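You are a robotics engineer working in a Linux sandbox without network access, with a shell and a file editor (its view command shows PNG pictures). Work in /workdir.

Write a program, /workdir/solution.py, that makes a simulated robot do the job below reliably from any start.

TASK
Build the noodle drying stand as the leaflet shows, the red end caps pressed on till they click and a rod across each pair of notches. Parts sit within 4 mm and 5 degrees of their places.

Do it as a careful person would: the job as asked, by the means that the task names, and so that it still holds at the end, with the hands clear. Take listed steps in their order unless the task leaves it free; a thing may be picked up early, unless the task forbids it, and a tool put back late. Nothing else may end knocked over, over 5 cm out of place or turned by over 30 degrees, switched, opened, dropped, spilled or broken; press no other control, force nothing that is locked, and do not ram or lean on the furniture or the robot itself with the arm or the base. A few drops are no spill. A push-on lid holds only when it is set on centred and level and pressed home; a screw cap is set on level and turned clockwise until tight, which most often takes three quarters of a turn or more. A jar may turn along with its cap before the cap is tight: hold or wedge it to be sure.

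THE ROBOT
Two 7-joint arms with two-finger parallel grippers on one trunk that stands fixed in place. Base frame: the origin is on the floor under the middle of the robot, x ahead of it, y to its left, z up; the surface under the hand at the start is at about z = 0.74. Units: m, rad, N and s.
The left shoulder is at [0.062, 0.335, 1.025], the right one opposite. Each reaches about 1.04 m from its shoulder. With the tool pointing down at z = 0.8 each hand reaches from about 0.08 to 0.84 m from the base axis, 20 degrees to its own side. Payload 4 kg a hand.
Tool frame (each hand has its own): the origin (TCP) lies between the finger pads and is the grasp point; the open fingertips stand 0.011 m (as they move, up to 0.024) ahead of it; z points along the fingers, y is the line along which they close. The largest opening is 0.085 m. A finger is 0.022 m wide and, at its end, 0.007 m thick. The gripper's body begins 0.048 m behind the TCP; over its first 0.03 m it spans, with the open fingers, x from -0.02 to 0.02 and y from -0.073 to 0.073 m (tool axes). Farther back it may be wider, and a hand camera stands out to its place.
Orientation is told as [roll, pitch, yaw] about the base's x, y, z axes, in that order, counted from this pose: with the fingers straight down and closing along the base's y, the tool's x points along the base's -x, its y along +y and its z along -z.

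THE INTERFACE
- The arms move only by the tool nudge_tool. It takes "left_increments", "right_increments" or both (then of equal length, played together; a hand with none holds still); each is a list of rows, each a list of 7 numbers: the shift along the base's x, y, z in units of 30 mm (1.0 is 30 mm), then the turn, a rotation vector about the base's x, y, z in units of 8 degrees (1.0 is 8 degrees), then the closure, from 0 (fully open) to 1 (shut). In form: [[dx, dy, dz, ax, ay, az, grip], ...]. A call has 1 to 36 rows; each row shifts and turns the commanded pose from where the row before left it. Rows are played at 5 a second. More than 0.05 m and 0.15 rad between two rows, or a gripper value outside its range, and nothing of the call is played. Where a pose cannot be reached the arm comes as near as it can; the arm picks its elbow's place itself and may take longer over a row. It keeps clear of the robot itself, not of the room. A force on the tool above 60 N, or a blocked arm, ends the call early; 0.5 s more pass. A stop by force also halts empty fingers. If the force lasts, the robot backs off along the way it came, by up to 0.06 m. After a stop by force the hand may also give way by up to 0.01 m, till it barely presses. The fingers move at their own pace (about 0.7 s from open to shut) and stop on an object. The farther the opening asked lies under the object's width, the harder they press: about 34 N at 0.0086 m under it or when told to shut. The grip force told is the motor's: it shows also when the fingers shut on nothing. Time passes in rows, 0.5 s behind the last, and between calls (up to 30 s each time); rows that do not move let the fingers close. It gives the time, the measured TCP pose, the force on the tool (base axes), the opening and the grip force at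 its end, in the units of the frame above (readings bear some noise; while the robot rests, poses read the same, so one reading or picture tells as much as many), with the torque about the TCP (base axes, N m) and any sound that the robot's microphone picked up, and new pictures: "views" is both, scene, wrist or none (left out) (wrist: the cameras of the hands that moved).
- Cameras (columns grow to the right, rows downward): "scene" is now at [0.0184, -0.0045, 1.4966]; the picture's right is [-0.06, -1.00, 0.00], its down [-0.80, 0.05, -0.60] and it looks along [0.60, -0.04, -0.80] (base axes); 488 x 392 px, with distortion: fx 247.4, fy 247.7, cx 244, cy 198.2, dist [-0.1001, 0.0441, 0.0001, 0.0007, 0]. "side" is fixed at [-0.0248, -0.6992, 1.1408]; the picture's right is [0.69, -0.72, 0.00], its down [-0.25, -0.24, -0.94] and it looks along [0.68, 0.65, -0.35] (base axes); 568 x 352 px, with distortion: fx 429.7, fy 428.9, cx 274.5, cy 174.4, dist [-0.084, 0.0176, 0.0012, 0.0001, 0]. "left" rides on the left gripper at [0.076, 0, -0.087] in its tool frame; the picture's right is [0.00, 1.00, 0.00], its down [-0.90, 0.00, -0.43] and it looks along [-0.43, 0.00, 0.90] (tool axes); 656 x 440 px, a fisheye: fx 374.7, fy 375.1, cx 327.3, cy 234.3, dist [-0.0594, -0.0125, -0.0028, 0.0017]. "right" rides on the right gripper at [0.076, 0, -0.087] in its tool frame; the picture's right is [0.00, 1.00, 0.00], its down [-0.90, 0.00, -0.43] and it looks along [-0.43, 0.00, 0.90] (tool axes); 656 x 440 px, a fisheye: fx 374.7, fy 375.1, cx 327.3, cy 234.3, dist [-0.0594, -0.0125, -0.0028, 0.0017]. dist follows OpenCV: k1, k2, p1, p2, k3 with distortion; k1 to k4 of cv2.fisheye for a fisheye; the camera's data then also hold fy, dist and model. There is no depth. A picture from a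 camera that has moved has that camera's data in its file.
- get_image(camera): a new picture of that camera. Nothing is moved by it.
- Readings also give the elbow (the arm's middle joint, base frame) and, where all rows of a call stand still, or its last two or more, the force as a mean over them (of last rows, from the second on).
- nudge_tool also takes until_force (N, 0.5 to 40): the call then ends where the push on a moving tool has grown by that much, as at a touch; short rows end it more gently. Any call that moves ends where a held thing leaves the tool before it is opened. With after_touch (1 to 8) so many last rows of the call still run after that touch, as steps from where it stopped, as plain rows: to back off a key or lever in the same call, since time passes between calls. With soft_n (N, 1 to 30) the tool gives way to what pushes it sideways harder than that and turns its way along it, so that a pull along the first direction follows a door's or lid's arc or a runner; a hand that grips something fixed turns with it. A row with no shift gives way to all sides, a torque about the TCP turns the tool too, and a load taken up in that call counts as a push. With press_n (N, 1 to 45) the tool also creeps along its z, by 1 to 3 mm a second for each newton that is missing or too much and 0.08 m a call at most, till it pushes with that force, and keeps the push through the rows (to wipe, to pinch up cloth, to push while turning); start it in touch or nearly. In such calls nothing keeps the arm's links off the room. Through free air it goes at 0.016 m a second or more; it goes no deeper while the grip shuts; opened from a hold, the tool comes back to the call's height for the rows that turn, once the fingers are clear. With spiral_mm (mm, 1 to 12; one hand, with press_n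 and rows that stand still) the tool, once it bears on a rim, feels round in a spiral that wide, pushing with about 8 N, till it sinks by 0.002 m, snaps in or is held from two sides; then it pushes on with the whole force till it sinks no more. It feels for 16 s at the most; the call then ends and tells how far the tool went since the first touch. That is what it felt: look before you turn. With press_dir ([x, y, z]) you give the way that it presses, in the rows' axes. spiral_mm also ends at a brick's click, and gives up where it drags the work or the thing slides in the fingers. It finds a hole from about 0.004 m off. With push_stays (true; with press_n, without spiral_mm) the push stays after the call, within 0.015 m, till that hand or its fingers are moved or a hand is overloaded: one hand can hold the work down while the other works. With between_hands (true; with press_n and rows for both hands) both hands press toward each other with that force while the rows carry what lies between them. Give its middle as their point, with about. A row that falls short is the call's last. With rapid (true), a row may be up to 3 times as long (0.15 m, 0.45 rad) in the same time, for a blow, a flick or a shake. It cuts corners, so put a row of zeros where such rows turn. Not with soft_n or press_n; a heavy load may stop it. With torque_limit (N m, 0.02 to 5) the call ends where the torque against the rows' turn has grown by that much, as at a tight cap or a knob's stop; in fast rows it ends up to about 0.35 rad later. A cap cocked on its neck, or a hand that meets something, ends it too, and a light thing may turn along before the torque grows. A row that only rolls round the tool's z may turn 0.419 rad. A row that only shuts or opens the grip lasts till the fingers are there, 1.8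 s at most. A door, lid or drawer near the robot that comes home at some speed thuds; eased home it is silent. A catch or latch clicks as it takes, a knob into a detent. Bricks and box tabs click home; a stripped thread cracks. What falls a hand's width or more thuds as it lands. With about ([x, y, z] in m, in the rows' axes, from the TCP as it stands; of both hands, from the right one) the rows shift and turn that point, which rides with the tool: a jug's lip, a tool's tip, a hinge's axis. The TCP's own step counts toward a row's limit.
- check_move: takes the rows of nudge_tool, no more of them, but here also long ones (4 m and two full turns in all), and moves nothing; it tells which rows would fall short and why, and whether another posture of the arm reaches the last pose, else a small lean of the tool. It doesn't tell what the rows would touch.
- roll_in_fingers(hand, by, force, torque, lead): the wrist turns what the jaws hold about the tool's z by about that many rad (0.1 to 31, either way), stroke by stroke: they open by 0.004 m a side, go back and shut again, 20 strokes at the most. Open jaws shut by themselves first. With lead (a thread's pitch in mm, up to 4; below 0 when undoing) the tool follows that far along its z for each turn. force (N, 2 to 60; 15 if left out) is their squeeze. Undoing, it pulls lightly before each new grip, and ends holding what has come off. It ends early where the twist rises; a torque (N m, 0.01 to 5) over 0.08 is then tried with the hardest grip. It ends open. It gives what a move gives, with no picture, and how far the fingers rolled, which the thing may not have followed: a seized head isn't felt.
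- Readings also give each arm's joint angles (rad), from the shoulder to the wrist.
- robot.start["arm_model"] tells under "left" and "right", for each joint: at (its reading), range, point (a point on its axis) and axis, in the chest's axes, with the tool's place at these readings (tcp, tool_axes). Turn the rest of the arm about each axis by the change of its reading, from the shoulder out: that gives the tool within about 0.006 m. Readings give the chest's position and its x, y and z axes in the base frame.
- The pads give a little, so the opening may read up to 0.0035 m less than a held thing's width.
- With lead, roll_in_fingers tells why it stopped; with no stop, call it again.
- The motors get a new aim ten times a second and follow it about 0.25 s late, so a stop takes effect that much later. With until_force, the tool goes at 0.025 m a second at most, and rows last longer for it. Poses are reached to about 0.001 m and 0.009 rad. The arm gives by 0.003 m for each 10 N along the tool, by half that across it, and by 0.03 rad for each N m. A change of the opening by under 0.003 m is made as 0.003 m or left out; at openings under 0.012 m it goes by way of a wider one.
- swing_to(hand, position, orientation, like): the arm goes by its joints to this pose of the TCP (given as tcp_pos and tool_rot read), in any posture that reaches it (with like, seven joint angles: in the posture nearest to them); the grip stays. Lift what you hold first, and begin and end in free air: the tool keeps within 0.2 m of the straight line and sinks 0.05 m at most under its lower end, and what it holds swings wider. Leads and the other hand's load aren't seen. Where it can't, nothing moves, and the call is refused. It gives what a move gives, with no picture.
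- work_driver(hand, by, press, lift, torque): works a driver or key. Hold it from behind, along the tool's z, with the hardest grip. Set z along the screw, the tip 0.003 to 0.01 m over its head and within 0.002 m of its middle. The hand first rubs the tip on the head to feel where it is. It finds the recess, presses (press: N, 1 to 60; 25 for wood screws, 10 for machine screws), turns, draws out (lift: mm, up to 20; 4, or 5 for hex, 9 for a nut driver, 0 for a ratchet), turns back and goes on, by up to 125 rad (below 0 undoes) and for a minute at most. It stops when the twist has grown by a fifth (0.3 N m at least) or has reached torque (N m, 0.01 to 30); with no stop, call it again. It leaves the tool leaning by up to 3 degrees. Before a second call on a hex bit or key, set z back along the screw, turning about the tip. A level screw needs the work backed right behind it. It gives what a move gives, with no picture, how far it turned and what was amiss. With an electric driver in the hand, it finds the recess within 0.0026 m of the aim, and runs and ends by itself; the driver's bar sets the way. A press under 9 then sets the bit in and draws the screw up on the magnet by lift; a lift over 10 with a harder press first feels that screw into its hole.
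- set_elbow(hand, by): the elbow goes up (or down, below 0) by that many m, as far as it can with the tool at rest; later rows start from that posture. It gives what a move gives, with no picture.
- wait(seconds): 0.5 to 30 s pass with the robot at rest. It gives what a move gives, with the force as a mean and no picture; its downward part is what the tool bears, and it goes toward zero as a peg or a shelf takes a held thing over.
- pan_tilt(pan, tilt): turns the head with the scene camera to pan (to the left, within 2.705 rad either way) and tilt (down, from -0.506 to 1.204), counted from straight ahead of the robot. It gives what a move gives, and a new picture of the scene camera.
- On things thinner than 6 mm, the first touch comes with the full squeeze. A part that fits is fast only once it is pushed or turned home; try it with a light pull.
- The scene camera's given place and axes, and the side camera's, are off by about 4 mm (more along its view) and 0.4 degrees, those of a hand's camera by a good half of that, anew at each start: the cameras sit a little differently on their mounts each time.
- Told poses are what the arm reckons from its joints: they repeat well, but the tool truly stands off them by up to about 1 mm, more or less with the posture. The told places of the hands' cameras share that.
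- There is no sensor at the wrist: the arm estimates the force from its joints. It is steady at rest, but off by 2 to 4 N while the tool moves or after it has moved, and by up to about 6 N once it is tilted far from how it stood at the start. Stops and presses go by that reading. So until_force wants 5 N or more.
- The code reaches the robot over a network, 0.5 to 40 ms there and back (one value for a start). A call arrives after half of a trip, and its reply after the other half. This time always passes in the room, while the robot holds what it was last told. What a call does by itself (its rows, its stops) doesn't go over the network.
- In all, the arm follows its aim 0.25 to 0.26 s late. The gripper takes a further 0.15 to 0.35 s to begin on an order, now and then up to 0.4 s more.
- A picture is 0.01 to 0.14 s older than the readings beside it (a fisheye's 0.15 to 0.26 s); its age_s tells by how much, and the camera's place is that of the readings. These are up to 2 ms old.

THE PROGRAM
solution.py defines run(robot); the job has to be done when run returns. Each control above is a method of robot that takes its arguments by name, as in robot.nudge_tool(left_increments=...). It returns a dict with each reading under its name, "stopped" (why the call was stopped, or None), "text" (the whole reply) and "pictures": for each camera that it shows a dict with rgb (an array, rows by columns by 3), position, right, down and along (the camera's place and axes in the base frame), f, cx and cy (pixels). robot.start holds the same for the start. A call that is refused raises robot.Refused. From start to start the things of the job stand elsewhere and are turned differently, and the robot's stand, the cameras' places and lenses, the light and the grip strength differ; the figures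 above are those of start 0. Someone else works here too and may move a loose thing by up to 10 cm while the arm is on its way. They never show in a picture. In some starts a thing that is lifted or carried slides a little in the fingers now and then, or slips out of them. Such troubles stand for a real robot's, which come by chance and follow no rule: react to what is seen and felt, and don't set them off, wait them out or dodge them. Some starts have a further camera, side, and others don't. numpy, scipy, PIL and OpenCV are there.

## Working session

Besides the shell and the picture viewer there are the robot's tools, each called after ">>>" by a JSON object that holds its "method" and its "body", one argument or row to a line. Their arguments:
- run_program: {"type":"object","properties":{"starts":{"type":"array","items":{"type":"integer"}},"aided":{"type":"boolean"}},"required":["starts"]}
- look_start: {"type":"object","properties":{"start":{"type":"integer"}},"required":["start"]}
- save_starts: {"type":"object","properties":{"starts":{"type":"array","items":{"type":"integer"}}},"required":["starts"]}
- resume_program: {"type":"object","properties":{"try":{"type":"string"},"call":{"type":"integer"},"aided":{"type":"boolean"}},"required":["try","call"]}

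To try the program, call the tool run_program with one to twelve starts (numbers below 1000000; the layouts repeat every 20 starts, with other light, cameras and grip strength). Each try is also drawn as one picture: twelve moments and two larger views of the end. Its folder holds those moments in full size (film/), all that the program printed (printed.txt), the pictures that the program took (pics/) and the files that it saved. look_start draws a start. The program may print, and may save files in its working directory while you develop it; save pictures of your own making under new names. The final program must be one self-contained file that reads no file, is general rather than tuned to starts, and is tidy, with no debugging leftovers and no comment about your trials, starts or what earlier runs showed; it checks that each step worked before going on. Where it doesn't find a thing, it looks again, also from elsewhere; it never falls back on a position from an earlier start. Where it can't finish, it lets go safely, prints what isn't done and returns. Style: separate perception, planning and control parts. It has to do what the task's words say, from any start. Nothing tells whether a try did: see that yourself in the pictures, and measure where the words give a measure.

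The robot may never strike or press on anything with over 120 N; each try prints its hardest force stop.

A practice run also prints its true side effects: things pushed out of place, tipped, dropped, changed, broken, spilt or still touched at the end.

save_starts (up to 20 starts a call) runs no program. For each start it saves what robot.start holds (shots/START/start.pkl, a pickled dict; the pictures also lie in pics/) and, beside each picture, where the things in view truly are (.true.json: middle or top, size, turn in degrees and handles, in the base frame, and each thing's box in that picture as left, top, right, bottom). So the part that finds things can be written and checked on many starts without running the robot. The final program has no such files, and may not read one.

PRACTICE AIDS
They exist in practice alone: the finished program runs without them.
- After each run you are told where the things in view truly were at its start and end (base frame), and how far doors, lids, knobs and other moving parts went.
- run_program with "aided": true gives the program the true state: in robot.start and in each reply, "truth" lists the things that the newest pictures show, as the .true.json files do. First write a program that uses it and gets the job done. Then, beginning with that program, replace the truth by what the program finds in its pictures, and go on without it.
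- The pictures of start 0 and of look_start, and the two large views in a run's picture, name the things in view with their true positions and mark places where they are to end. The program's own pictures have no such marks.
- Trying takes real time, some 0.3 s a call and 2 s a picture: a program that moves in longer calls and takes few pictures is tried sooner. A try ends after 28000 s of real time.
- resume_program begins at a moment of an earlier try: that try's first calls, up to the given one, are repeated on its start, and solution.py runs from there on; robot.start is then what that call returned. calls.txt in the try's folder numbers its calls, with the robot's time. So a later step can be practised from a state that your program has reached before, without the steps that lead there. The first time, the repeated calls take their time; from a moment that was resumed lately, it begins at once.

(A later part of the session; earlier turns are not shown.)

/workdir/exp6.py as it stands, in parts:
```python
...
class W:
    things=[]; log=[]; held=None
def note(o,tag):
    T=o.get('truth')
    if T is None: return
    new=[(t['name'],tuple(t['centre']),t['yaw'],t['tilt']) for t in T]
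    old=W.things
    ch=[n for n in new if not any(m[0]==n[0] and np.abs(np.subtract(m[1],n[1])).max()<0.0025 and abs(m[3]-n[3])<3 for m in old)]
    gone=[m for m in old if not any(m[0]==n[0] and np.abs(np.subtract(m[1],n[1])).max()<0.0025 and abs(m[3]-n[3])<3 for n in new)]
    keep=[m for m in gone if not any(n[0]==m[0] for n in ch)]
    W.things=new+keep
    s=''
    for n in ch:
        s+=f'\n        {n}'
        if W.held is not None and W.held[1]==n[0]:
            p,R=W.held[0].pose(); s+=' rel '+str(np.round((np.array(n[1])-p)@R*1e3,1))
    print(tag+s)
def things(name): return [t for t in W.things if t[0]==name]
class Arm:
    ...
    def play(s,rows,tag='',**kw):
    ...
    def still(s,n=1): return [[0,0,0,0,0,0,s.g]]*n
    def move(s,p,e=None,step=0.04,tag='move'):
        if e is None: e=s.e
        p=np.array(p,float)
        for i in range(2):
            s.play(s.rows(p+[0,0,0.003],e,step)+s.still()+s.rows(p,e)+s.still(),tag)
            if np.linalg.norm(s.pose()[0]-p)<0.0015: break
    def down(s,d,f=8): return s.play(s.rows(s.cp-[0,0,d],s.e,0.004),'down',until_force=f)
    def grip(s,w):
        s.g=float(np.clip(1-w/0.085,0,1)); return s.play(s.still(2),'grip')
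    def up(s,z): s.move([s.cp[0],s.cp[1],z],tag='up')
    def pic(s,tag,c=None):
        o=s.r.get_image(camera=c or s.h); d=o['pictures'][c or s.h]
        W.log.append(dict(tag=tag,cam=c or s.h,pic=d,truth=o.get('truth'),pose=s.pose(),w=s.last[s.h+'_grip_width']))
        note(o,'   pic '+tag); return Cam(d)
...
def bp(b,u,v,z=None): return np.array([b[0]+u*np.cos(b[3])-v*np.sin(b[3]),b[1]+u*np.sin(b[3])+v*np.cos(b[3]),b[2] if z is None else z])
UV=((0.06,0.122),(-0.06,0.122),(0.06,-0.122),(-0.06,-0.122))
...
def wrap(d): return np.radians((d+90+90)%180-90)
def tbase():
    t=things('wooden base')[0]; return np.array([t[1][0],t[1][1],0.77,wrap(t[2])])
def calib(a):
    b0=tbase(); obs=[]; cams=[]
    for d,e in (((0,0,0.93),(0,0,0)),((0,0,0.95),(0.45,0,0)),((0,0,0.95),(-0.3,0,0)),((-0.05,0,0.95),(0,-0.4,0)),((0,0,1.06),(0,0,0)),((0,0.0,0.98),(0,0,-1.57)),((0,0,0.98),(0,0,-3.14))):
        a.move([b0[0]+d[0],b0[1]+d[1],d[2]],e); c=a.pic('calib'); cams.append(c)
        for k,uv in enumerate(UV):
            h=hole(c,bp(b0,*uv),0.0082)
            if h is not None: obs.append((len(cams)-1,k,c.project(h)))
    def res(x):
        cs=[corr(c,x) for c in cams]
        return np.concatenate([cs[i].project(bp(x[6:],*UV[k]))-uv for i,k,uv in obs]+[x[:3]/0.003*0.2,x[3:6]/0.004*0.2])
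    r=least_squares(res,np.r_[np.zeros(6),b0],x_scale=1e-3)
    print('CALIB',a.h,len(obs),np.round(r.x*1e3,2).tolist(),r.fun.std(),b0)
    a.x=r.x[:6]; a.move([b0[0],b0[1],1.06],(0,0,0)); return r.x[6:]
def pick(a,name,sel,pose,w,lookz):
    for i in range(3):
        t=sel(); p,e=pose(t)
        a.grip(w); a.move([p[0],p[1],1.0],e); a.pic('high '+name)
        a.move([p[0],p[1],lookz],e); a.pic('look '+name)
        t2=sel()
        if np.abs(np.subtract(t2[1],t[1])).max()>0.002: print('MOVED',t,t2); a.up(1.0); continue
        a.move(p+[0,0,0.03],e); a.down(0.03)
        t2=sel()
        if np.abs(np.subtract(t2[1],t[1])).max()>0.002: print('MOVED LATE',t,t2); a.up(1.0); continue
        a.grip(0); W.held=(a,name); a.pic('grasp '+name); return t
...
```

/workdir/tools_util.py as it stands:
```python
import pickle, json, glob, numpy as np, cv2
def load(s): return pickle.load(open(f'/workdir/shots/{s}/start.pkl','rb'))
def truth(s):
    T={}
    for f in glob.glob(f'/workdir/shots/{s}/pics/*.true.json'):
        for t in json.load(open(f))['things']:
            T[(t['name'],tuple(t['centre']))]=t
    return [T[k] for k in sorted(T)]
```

View /workdir/tmp/a.png

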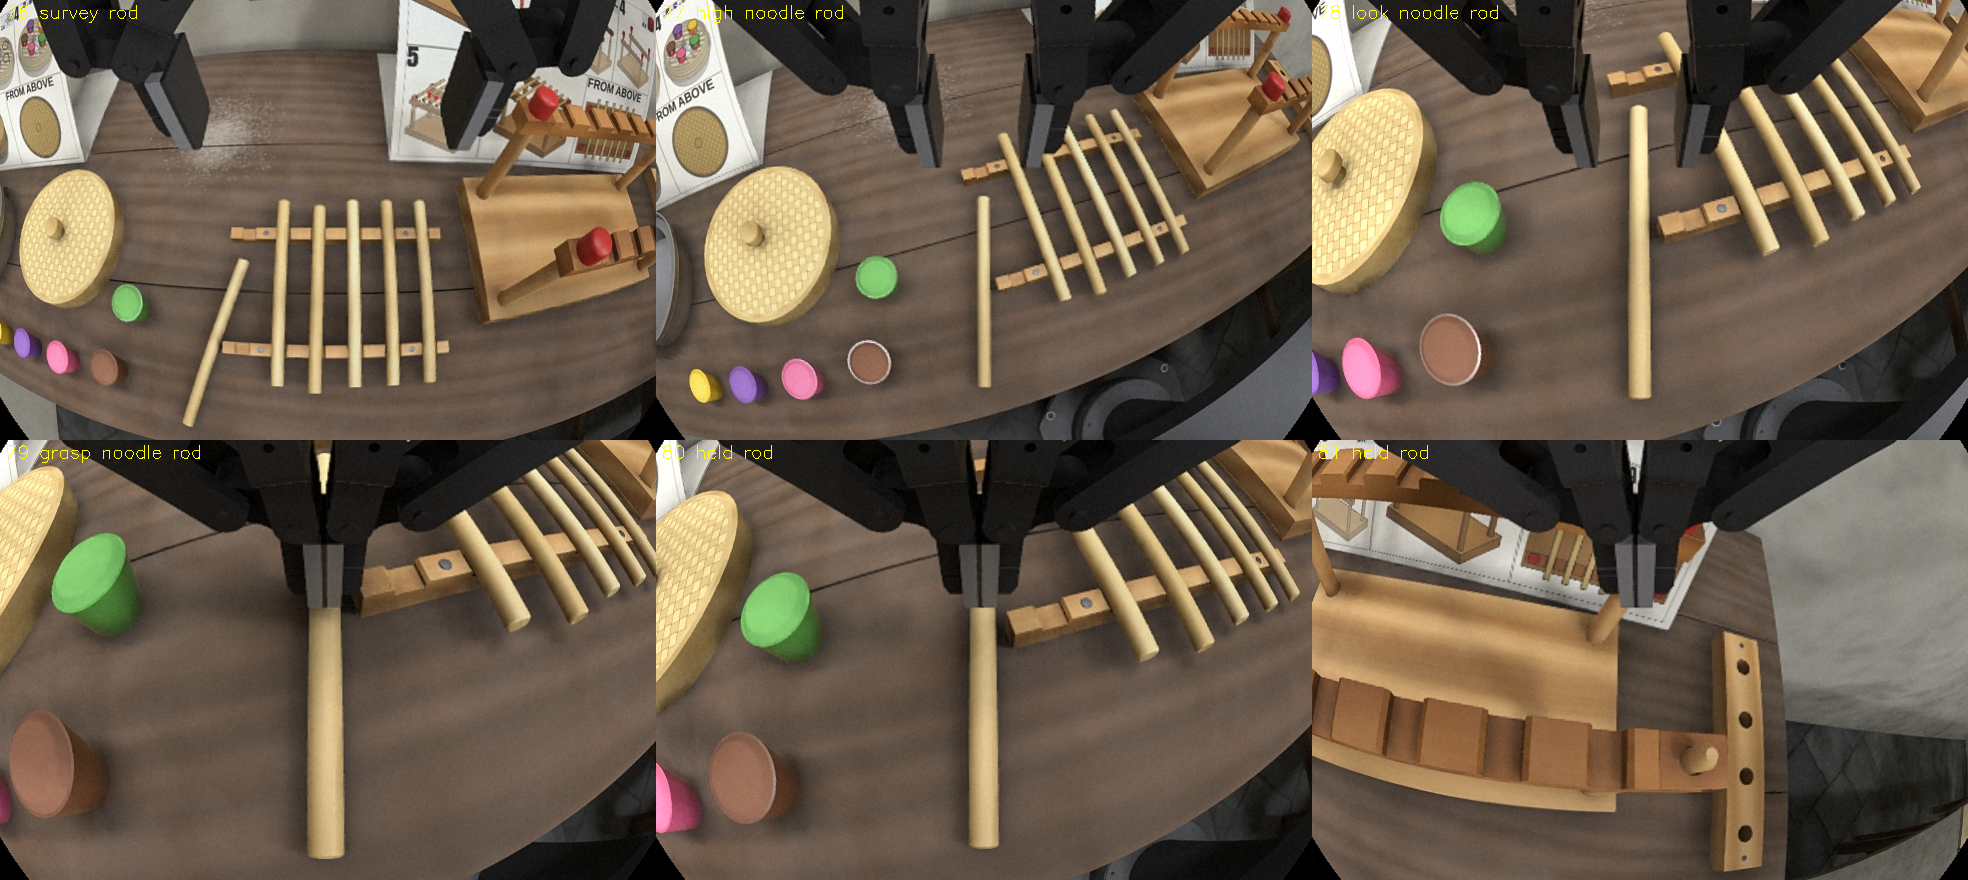

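```bash
cd /workdir; python - <<'E'
from tools_util import *
for s in range(20):
    T=truth(s); b=[t for t in T if t['name']=='wooden base'][0]
    print(s,b['centre'][:2],b['yaw'],end=' | ')
d=load(0); print(); print(d['arm_model']['right'])
E
python - <<'E'
s=open('/workdir/exp6.py').read()
head=s[:s.index('def pick(')]
head=head.replace("""    print(tag+s)
""","""    W.full.append(tag+s)
    if W.held is not None:
        a,name=W.held[:2]; p,R=a.pose(); c=[t for t in new if t[0]==name]
        if c:
            t=min(c,key=lambda t:np.linalg.norm(np.array(t[1])-p)); rel=np.r_[(np.array(t[1])-p)@R*1e3,t[3],t[2]]
            if W.rel is None: W.rel=rel; W.t0=o['time_s']
            elif np.abs(rel-W.rel)[:3].max()>2.2 and np.linalg.norm(rel[:3])<90 and 'down' not in tag:
                print('SLIDE',W.n,name,'dt %.1f'%(o['time_s']-W.t0),np.round(W.rel),'->',np.round(rel),tag[:60]); W.rel=rel
    for n in ch:
        if old and (W.held is None or W.held[1]!=n[0]) and W.lastheld!=n[0] and any(m[0]==n[0] for m in gone): print('MOVED',W.n,[m for m in gone if m[0]==n[0]],n,tag[:50])
""").replace("things=[]; log=[]; held=None","things=[]; log=[]; held=None; full=[]; rel=None; n=0; lastheld=None")
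body='''
class Lost(Exception): pass
def carry(a,p,e=None):
    a.move(p,e)
    if a.last[a.h+'_grip_width']<0.005:
        a.last=a.r.wait(seconds=2); name=W.held[1]; W.held=None; W.lastheld=name; note(a.last,'lost')
        print('LOST',W.n,name,'dt %.1f'%(a.last['time_s']-2-W.t0),things(name)); a.g=0; a.up(1.05); a.pic('lost','scene'); a.pic('lost'); W.ok=False; raise Lost
def pick(a,name,sel,pose,w):
    W.n+=1; W.lastheld=None
    for i in range(3):
        t=sel(); p,e=pose(t)
        a.grip(w); a.move([p[0],p[1],1.0],e); a.move(p+[0,0,0.06],e)
        if np.abs(np.subtract(sel()[1],t[1])).max()>0.002: a.up(1.0); continue
        a.move(p+[0,0,0.03],e); a.down(0.03)
        if np.abs(np.subtract(sel()[1],t[1])).max()>0.002: a.up(1.0); continue
        W.lastheld=name; a.grip(0); W.held=(a,name); W.rel=None; a.play(a.still()); return p,e
def put(a,d,w,f=8):
    a.down(d,f); W.held=None; a.grip(w); a.up(1.0)
def back(a,p,e,w):
    carry(a,[p[0],p[1],a.cp[2]],e); carry(a,p+[0,0,0.03],e); put(a,0.03,w)
def job(robot):
    W.ok=True
    L=Arm(robot,'left');a=Arm(robot,'right'); note(robot.start,'start')
    L.move([0.40,0.45,1.10]); b=calib(a)
    P=sorted(things('post'),key=lambda t:-t[1][0])
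    for t0,uv in zip(P,UV):
      try:
        p,e=pick(a,'post',lambda:min(things('post'),key=lambda t:np.linalg.norm(np.subtract(t[1],t0[1]))),lambda t:(np.array([t[1][0],t[1][1],0.885]),(0,0,0)),0.04)
        carry(a,[a.cp[0],a.cp[1],0.95]); carry(a,[a.cp[0],a.cp[1]+0.07,0.95])
        if np.abs(tbase()-b)[:2].max()>0.002: b=tbase()
        h=bp(b,*uv,0.95); carry(a,[h[0],a.cp[1],0.95]); carry(a,h)
        if np.abs(W.rel[:3]-[0,0,54]).max()>3: a.pic('slid post'); print('rel',W.rel)
        if not W.ok: back(a,p,e,0.04); continue
        put(a,0.08,0.04)
        if not any(np.linalg.norm(np.array(t[1])-bp(b,*uv,0.836))<0.004 for t in things('post')): print('post not in'); W.ok=False
      except Lost: pass
    for u,t0 in zip((0.06,-0.06),sorted(things('notched rail'),key=lambda t:t[1][0])):
      try:
        def sel(): return min([t for t in things('notched rail') if t[1][2]<0.8],key=lambda t:np.linalg.norm(np.subtract(t[1],t0[1])))
        def pose(t): return np.array([t[1][0],t[1][1],0.768]),(0,0,wrap(t[2])-np.pi/2)
        p,e=pick(a,'notched rail',sel,pose,0.034); r0=W.rel.copy()
        carry(a,[a.cp[0],a.cp[1],0.985]); carry(a,bp(b,u,0,0.985),(0,0,b[3]-np.pi/2))
        if np.abs(W.rel-r0)[:3].max()>2.5: a.pic('slid rail'); W.ok=False
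        if not W.ok: back(a,p,e,0.036); continue
        put(a,0.075,0.036)
        if not any(np.linalg.norm(np.array(t[1])-bp(b,u,0,0.905))<0.004 for t in things('notched rail')): print('rail not on'); W.ok=False
      except Lost: pass
    for uv,t0 in zip(UV,things('red end cap')):
      try:
        def sel(): return min(things('red end cap'),key=lambda t:np.linalg.norm(np.subtract(t[1],t0[1])))
        def pose(t):
            near=t[1][1]>b[1]-0.27 and t[1][0]>b[0]-0.15
            return np.array([t[1][0],t[1][1]-(0.005 if near else 0),0.768]),((0,-0.33,1.57-2*np.pi) if near else (0,0,0))
        t=sel()
        if t[1][0]>b[0]+0.1: continue
        p,e=pick(a,'red end cap',sel,pose,0.036); r0=W.rel.copy()
        carry(a,[a.cp[0],a.cp[1],0.99]); d=p-t[1]; d[2]=0
        carry(a,bp(b,*uv,0.99)+d)
        if np.abs(W.rel-r0)[:3].max()>2.5: a.pic('slid cap'); back(a,p,e,0.036); continue
        if not W.ok: back(a,p,e,0.036); continue
        put(a,0.05,0.036,7)
      except Lost: pass
    a.move([0.42,-0.45,1.10],(0,0,0)); a=L
    for v,t0 in zip((-0.09,-0.054,-0.018,0.018,0.054,0.09),[t for t in things('noodle rod') if t[1][2]>0.753]):
      try:
        def sel(): return min(things('noodle rod'),key=lambda t:np.linalg.norm(np.subtract(t[1],t0[1])))
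        def pose(t): return np.array([t[1][0],t[1][1],max(0.7655,t[1][2]+0.014)]),(0,0,wrap(t[2]))
        p,e=pick(a,'noodle rod',sel,pose,0.028); r0=W.rel.copy()
        carry(a,[a.cp[0],a.cp[1],0.98]); carry(a,bp(b,0,v+0.0055,0.98),(-0.4,0,b[3]))
        if np.abs(W.rel-r0)[:3].max()>2.5: a.pic('slid rod')
        if not W.ok: back(a,p,e,0.028); continue
        put(a,0.07,0.022,6); print('rod',v,np.round(1e3*(np.array(min(things('noodle rod'),key=lambda t:np.linalg.norm(t[1]-bp(b,0,v,0.911)))[1])-bp(b,0,v,0.911))),end=' ')
      except Lost: pass
def run(robot):
    try: job(robot)
    finally: pickle.dump(W.log,open('log.pkl','wb')); open('full.txt','w').write('\\n'.join(W.full))
'''
open('/workdir/exp7.py','w').write(head.replace("print('CALIB',a.h,len(obs),np.round(r.x*1e3,2).tolist(),r.fun.std(),b0)","")+body)
E
cp exp7.py solution.py
```

```text
0 [0.576, -0.102] -93.0 | 1 [0.582, -0.039] -94.0 | 2 [0.628, 0.004] -91.0 | 3 [0.482, -0.115] -86.0 | 4 [0.537, -0.036] -93.0 | 5 [0.434, 0.011] -88.0 | 6 [0.433, -0.133] -92.0 | 7 [0.477, -0.096] -87.0 | 8 [0.536, -0.169] -90.0 | 9 [0.533, -0.047] -90.0 | 10 [0.493, -0.085] -90.0 | 11 [0.538, 0.066] -93.0 | 12 [0.483, -0.122] -95.0 | 13 [0.594, 0.005] -89.0 | 14 [0.483, 0.003] -90.0 | 15 [0.481, -0.137] -89.0 | 16 [0.535, 0.058] -89.0 | 17 [0.48, -0.143] 90.0 | 18 [0.44, -0.144] -88.0 | 19 [0.581, -0.108] -86.0 | 
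{'at': [-0.81594, 0.66235, -1.54043, 1.60745, 0.66218, 1.52297, 2.38744], 'range': [[-3.05433, 3.05433], [-2.19911, 2.19911], [-3.05433, 3.05433], [0.03491, 2.53073], [-3.05433, 3.05433], [-2.04204, 2.04204], [-3.05433, 3.05433]], 'point': [[0.06, -0.33, -0.1284], [0.0561, -0.3337, 0.0], [0.1401, -0.4323, 0.1659], [0.2254, -0.5227, 0.3357], [0.374, -0.3765, 0.3297], [0.451, -0.304, 0.3247], [0.4509, -0.3037, 0.1573]], 'axis': [[0.0, 0.0, 1.0], [0.7283, 0.6852, 0.0], [-0.4214, 0.4479, -0.7886], [-0.518, 0.5949, 0.6146], [-0.7285, -0.6834, 0.0475], [-0.6841, 0.7294, 0.0007], [0.0003, -0.0006, 1.0]], 'slides': [False, False, False, False, False, False, False], 'tcp': [0.4508, -0.3036, 0.0152], 'tool_axes': [[-1.0, 0.0008, 0.0003], [0.0008, 1.0, 0.0007], [-0.0003, 0.0006, -1.0]]}
```

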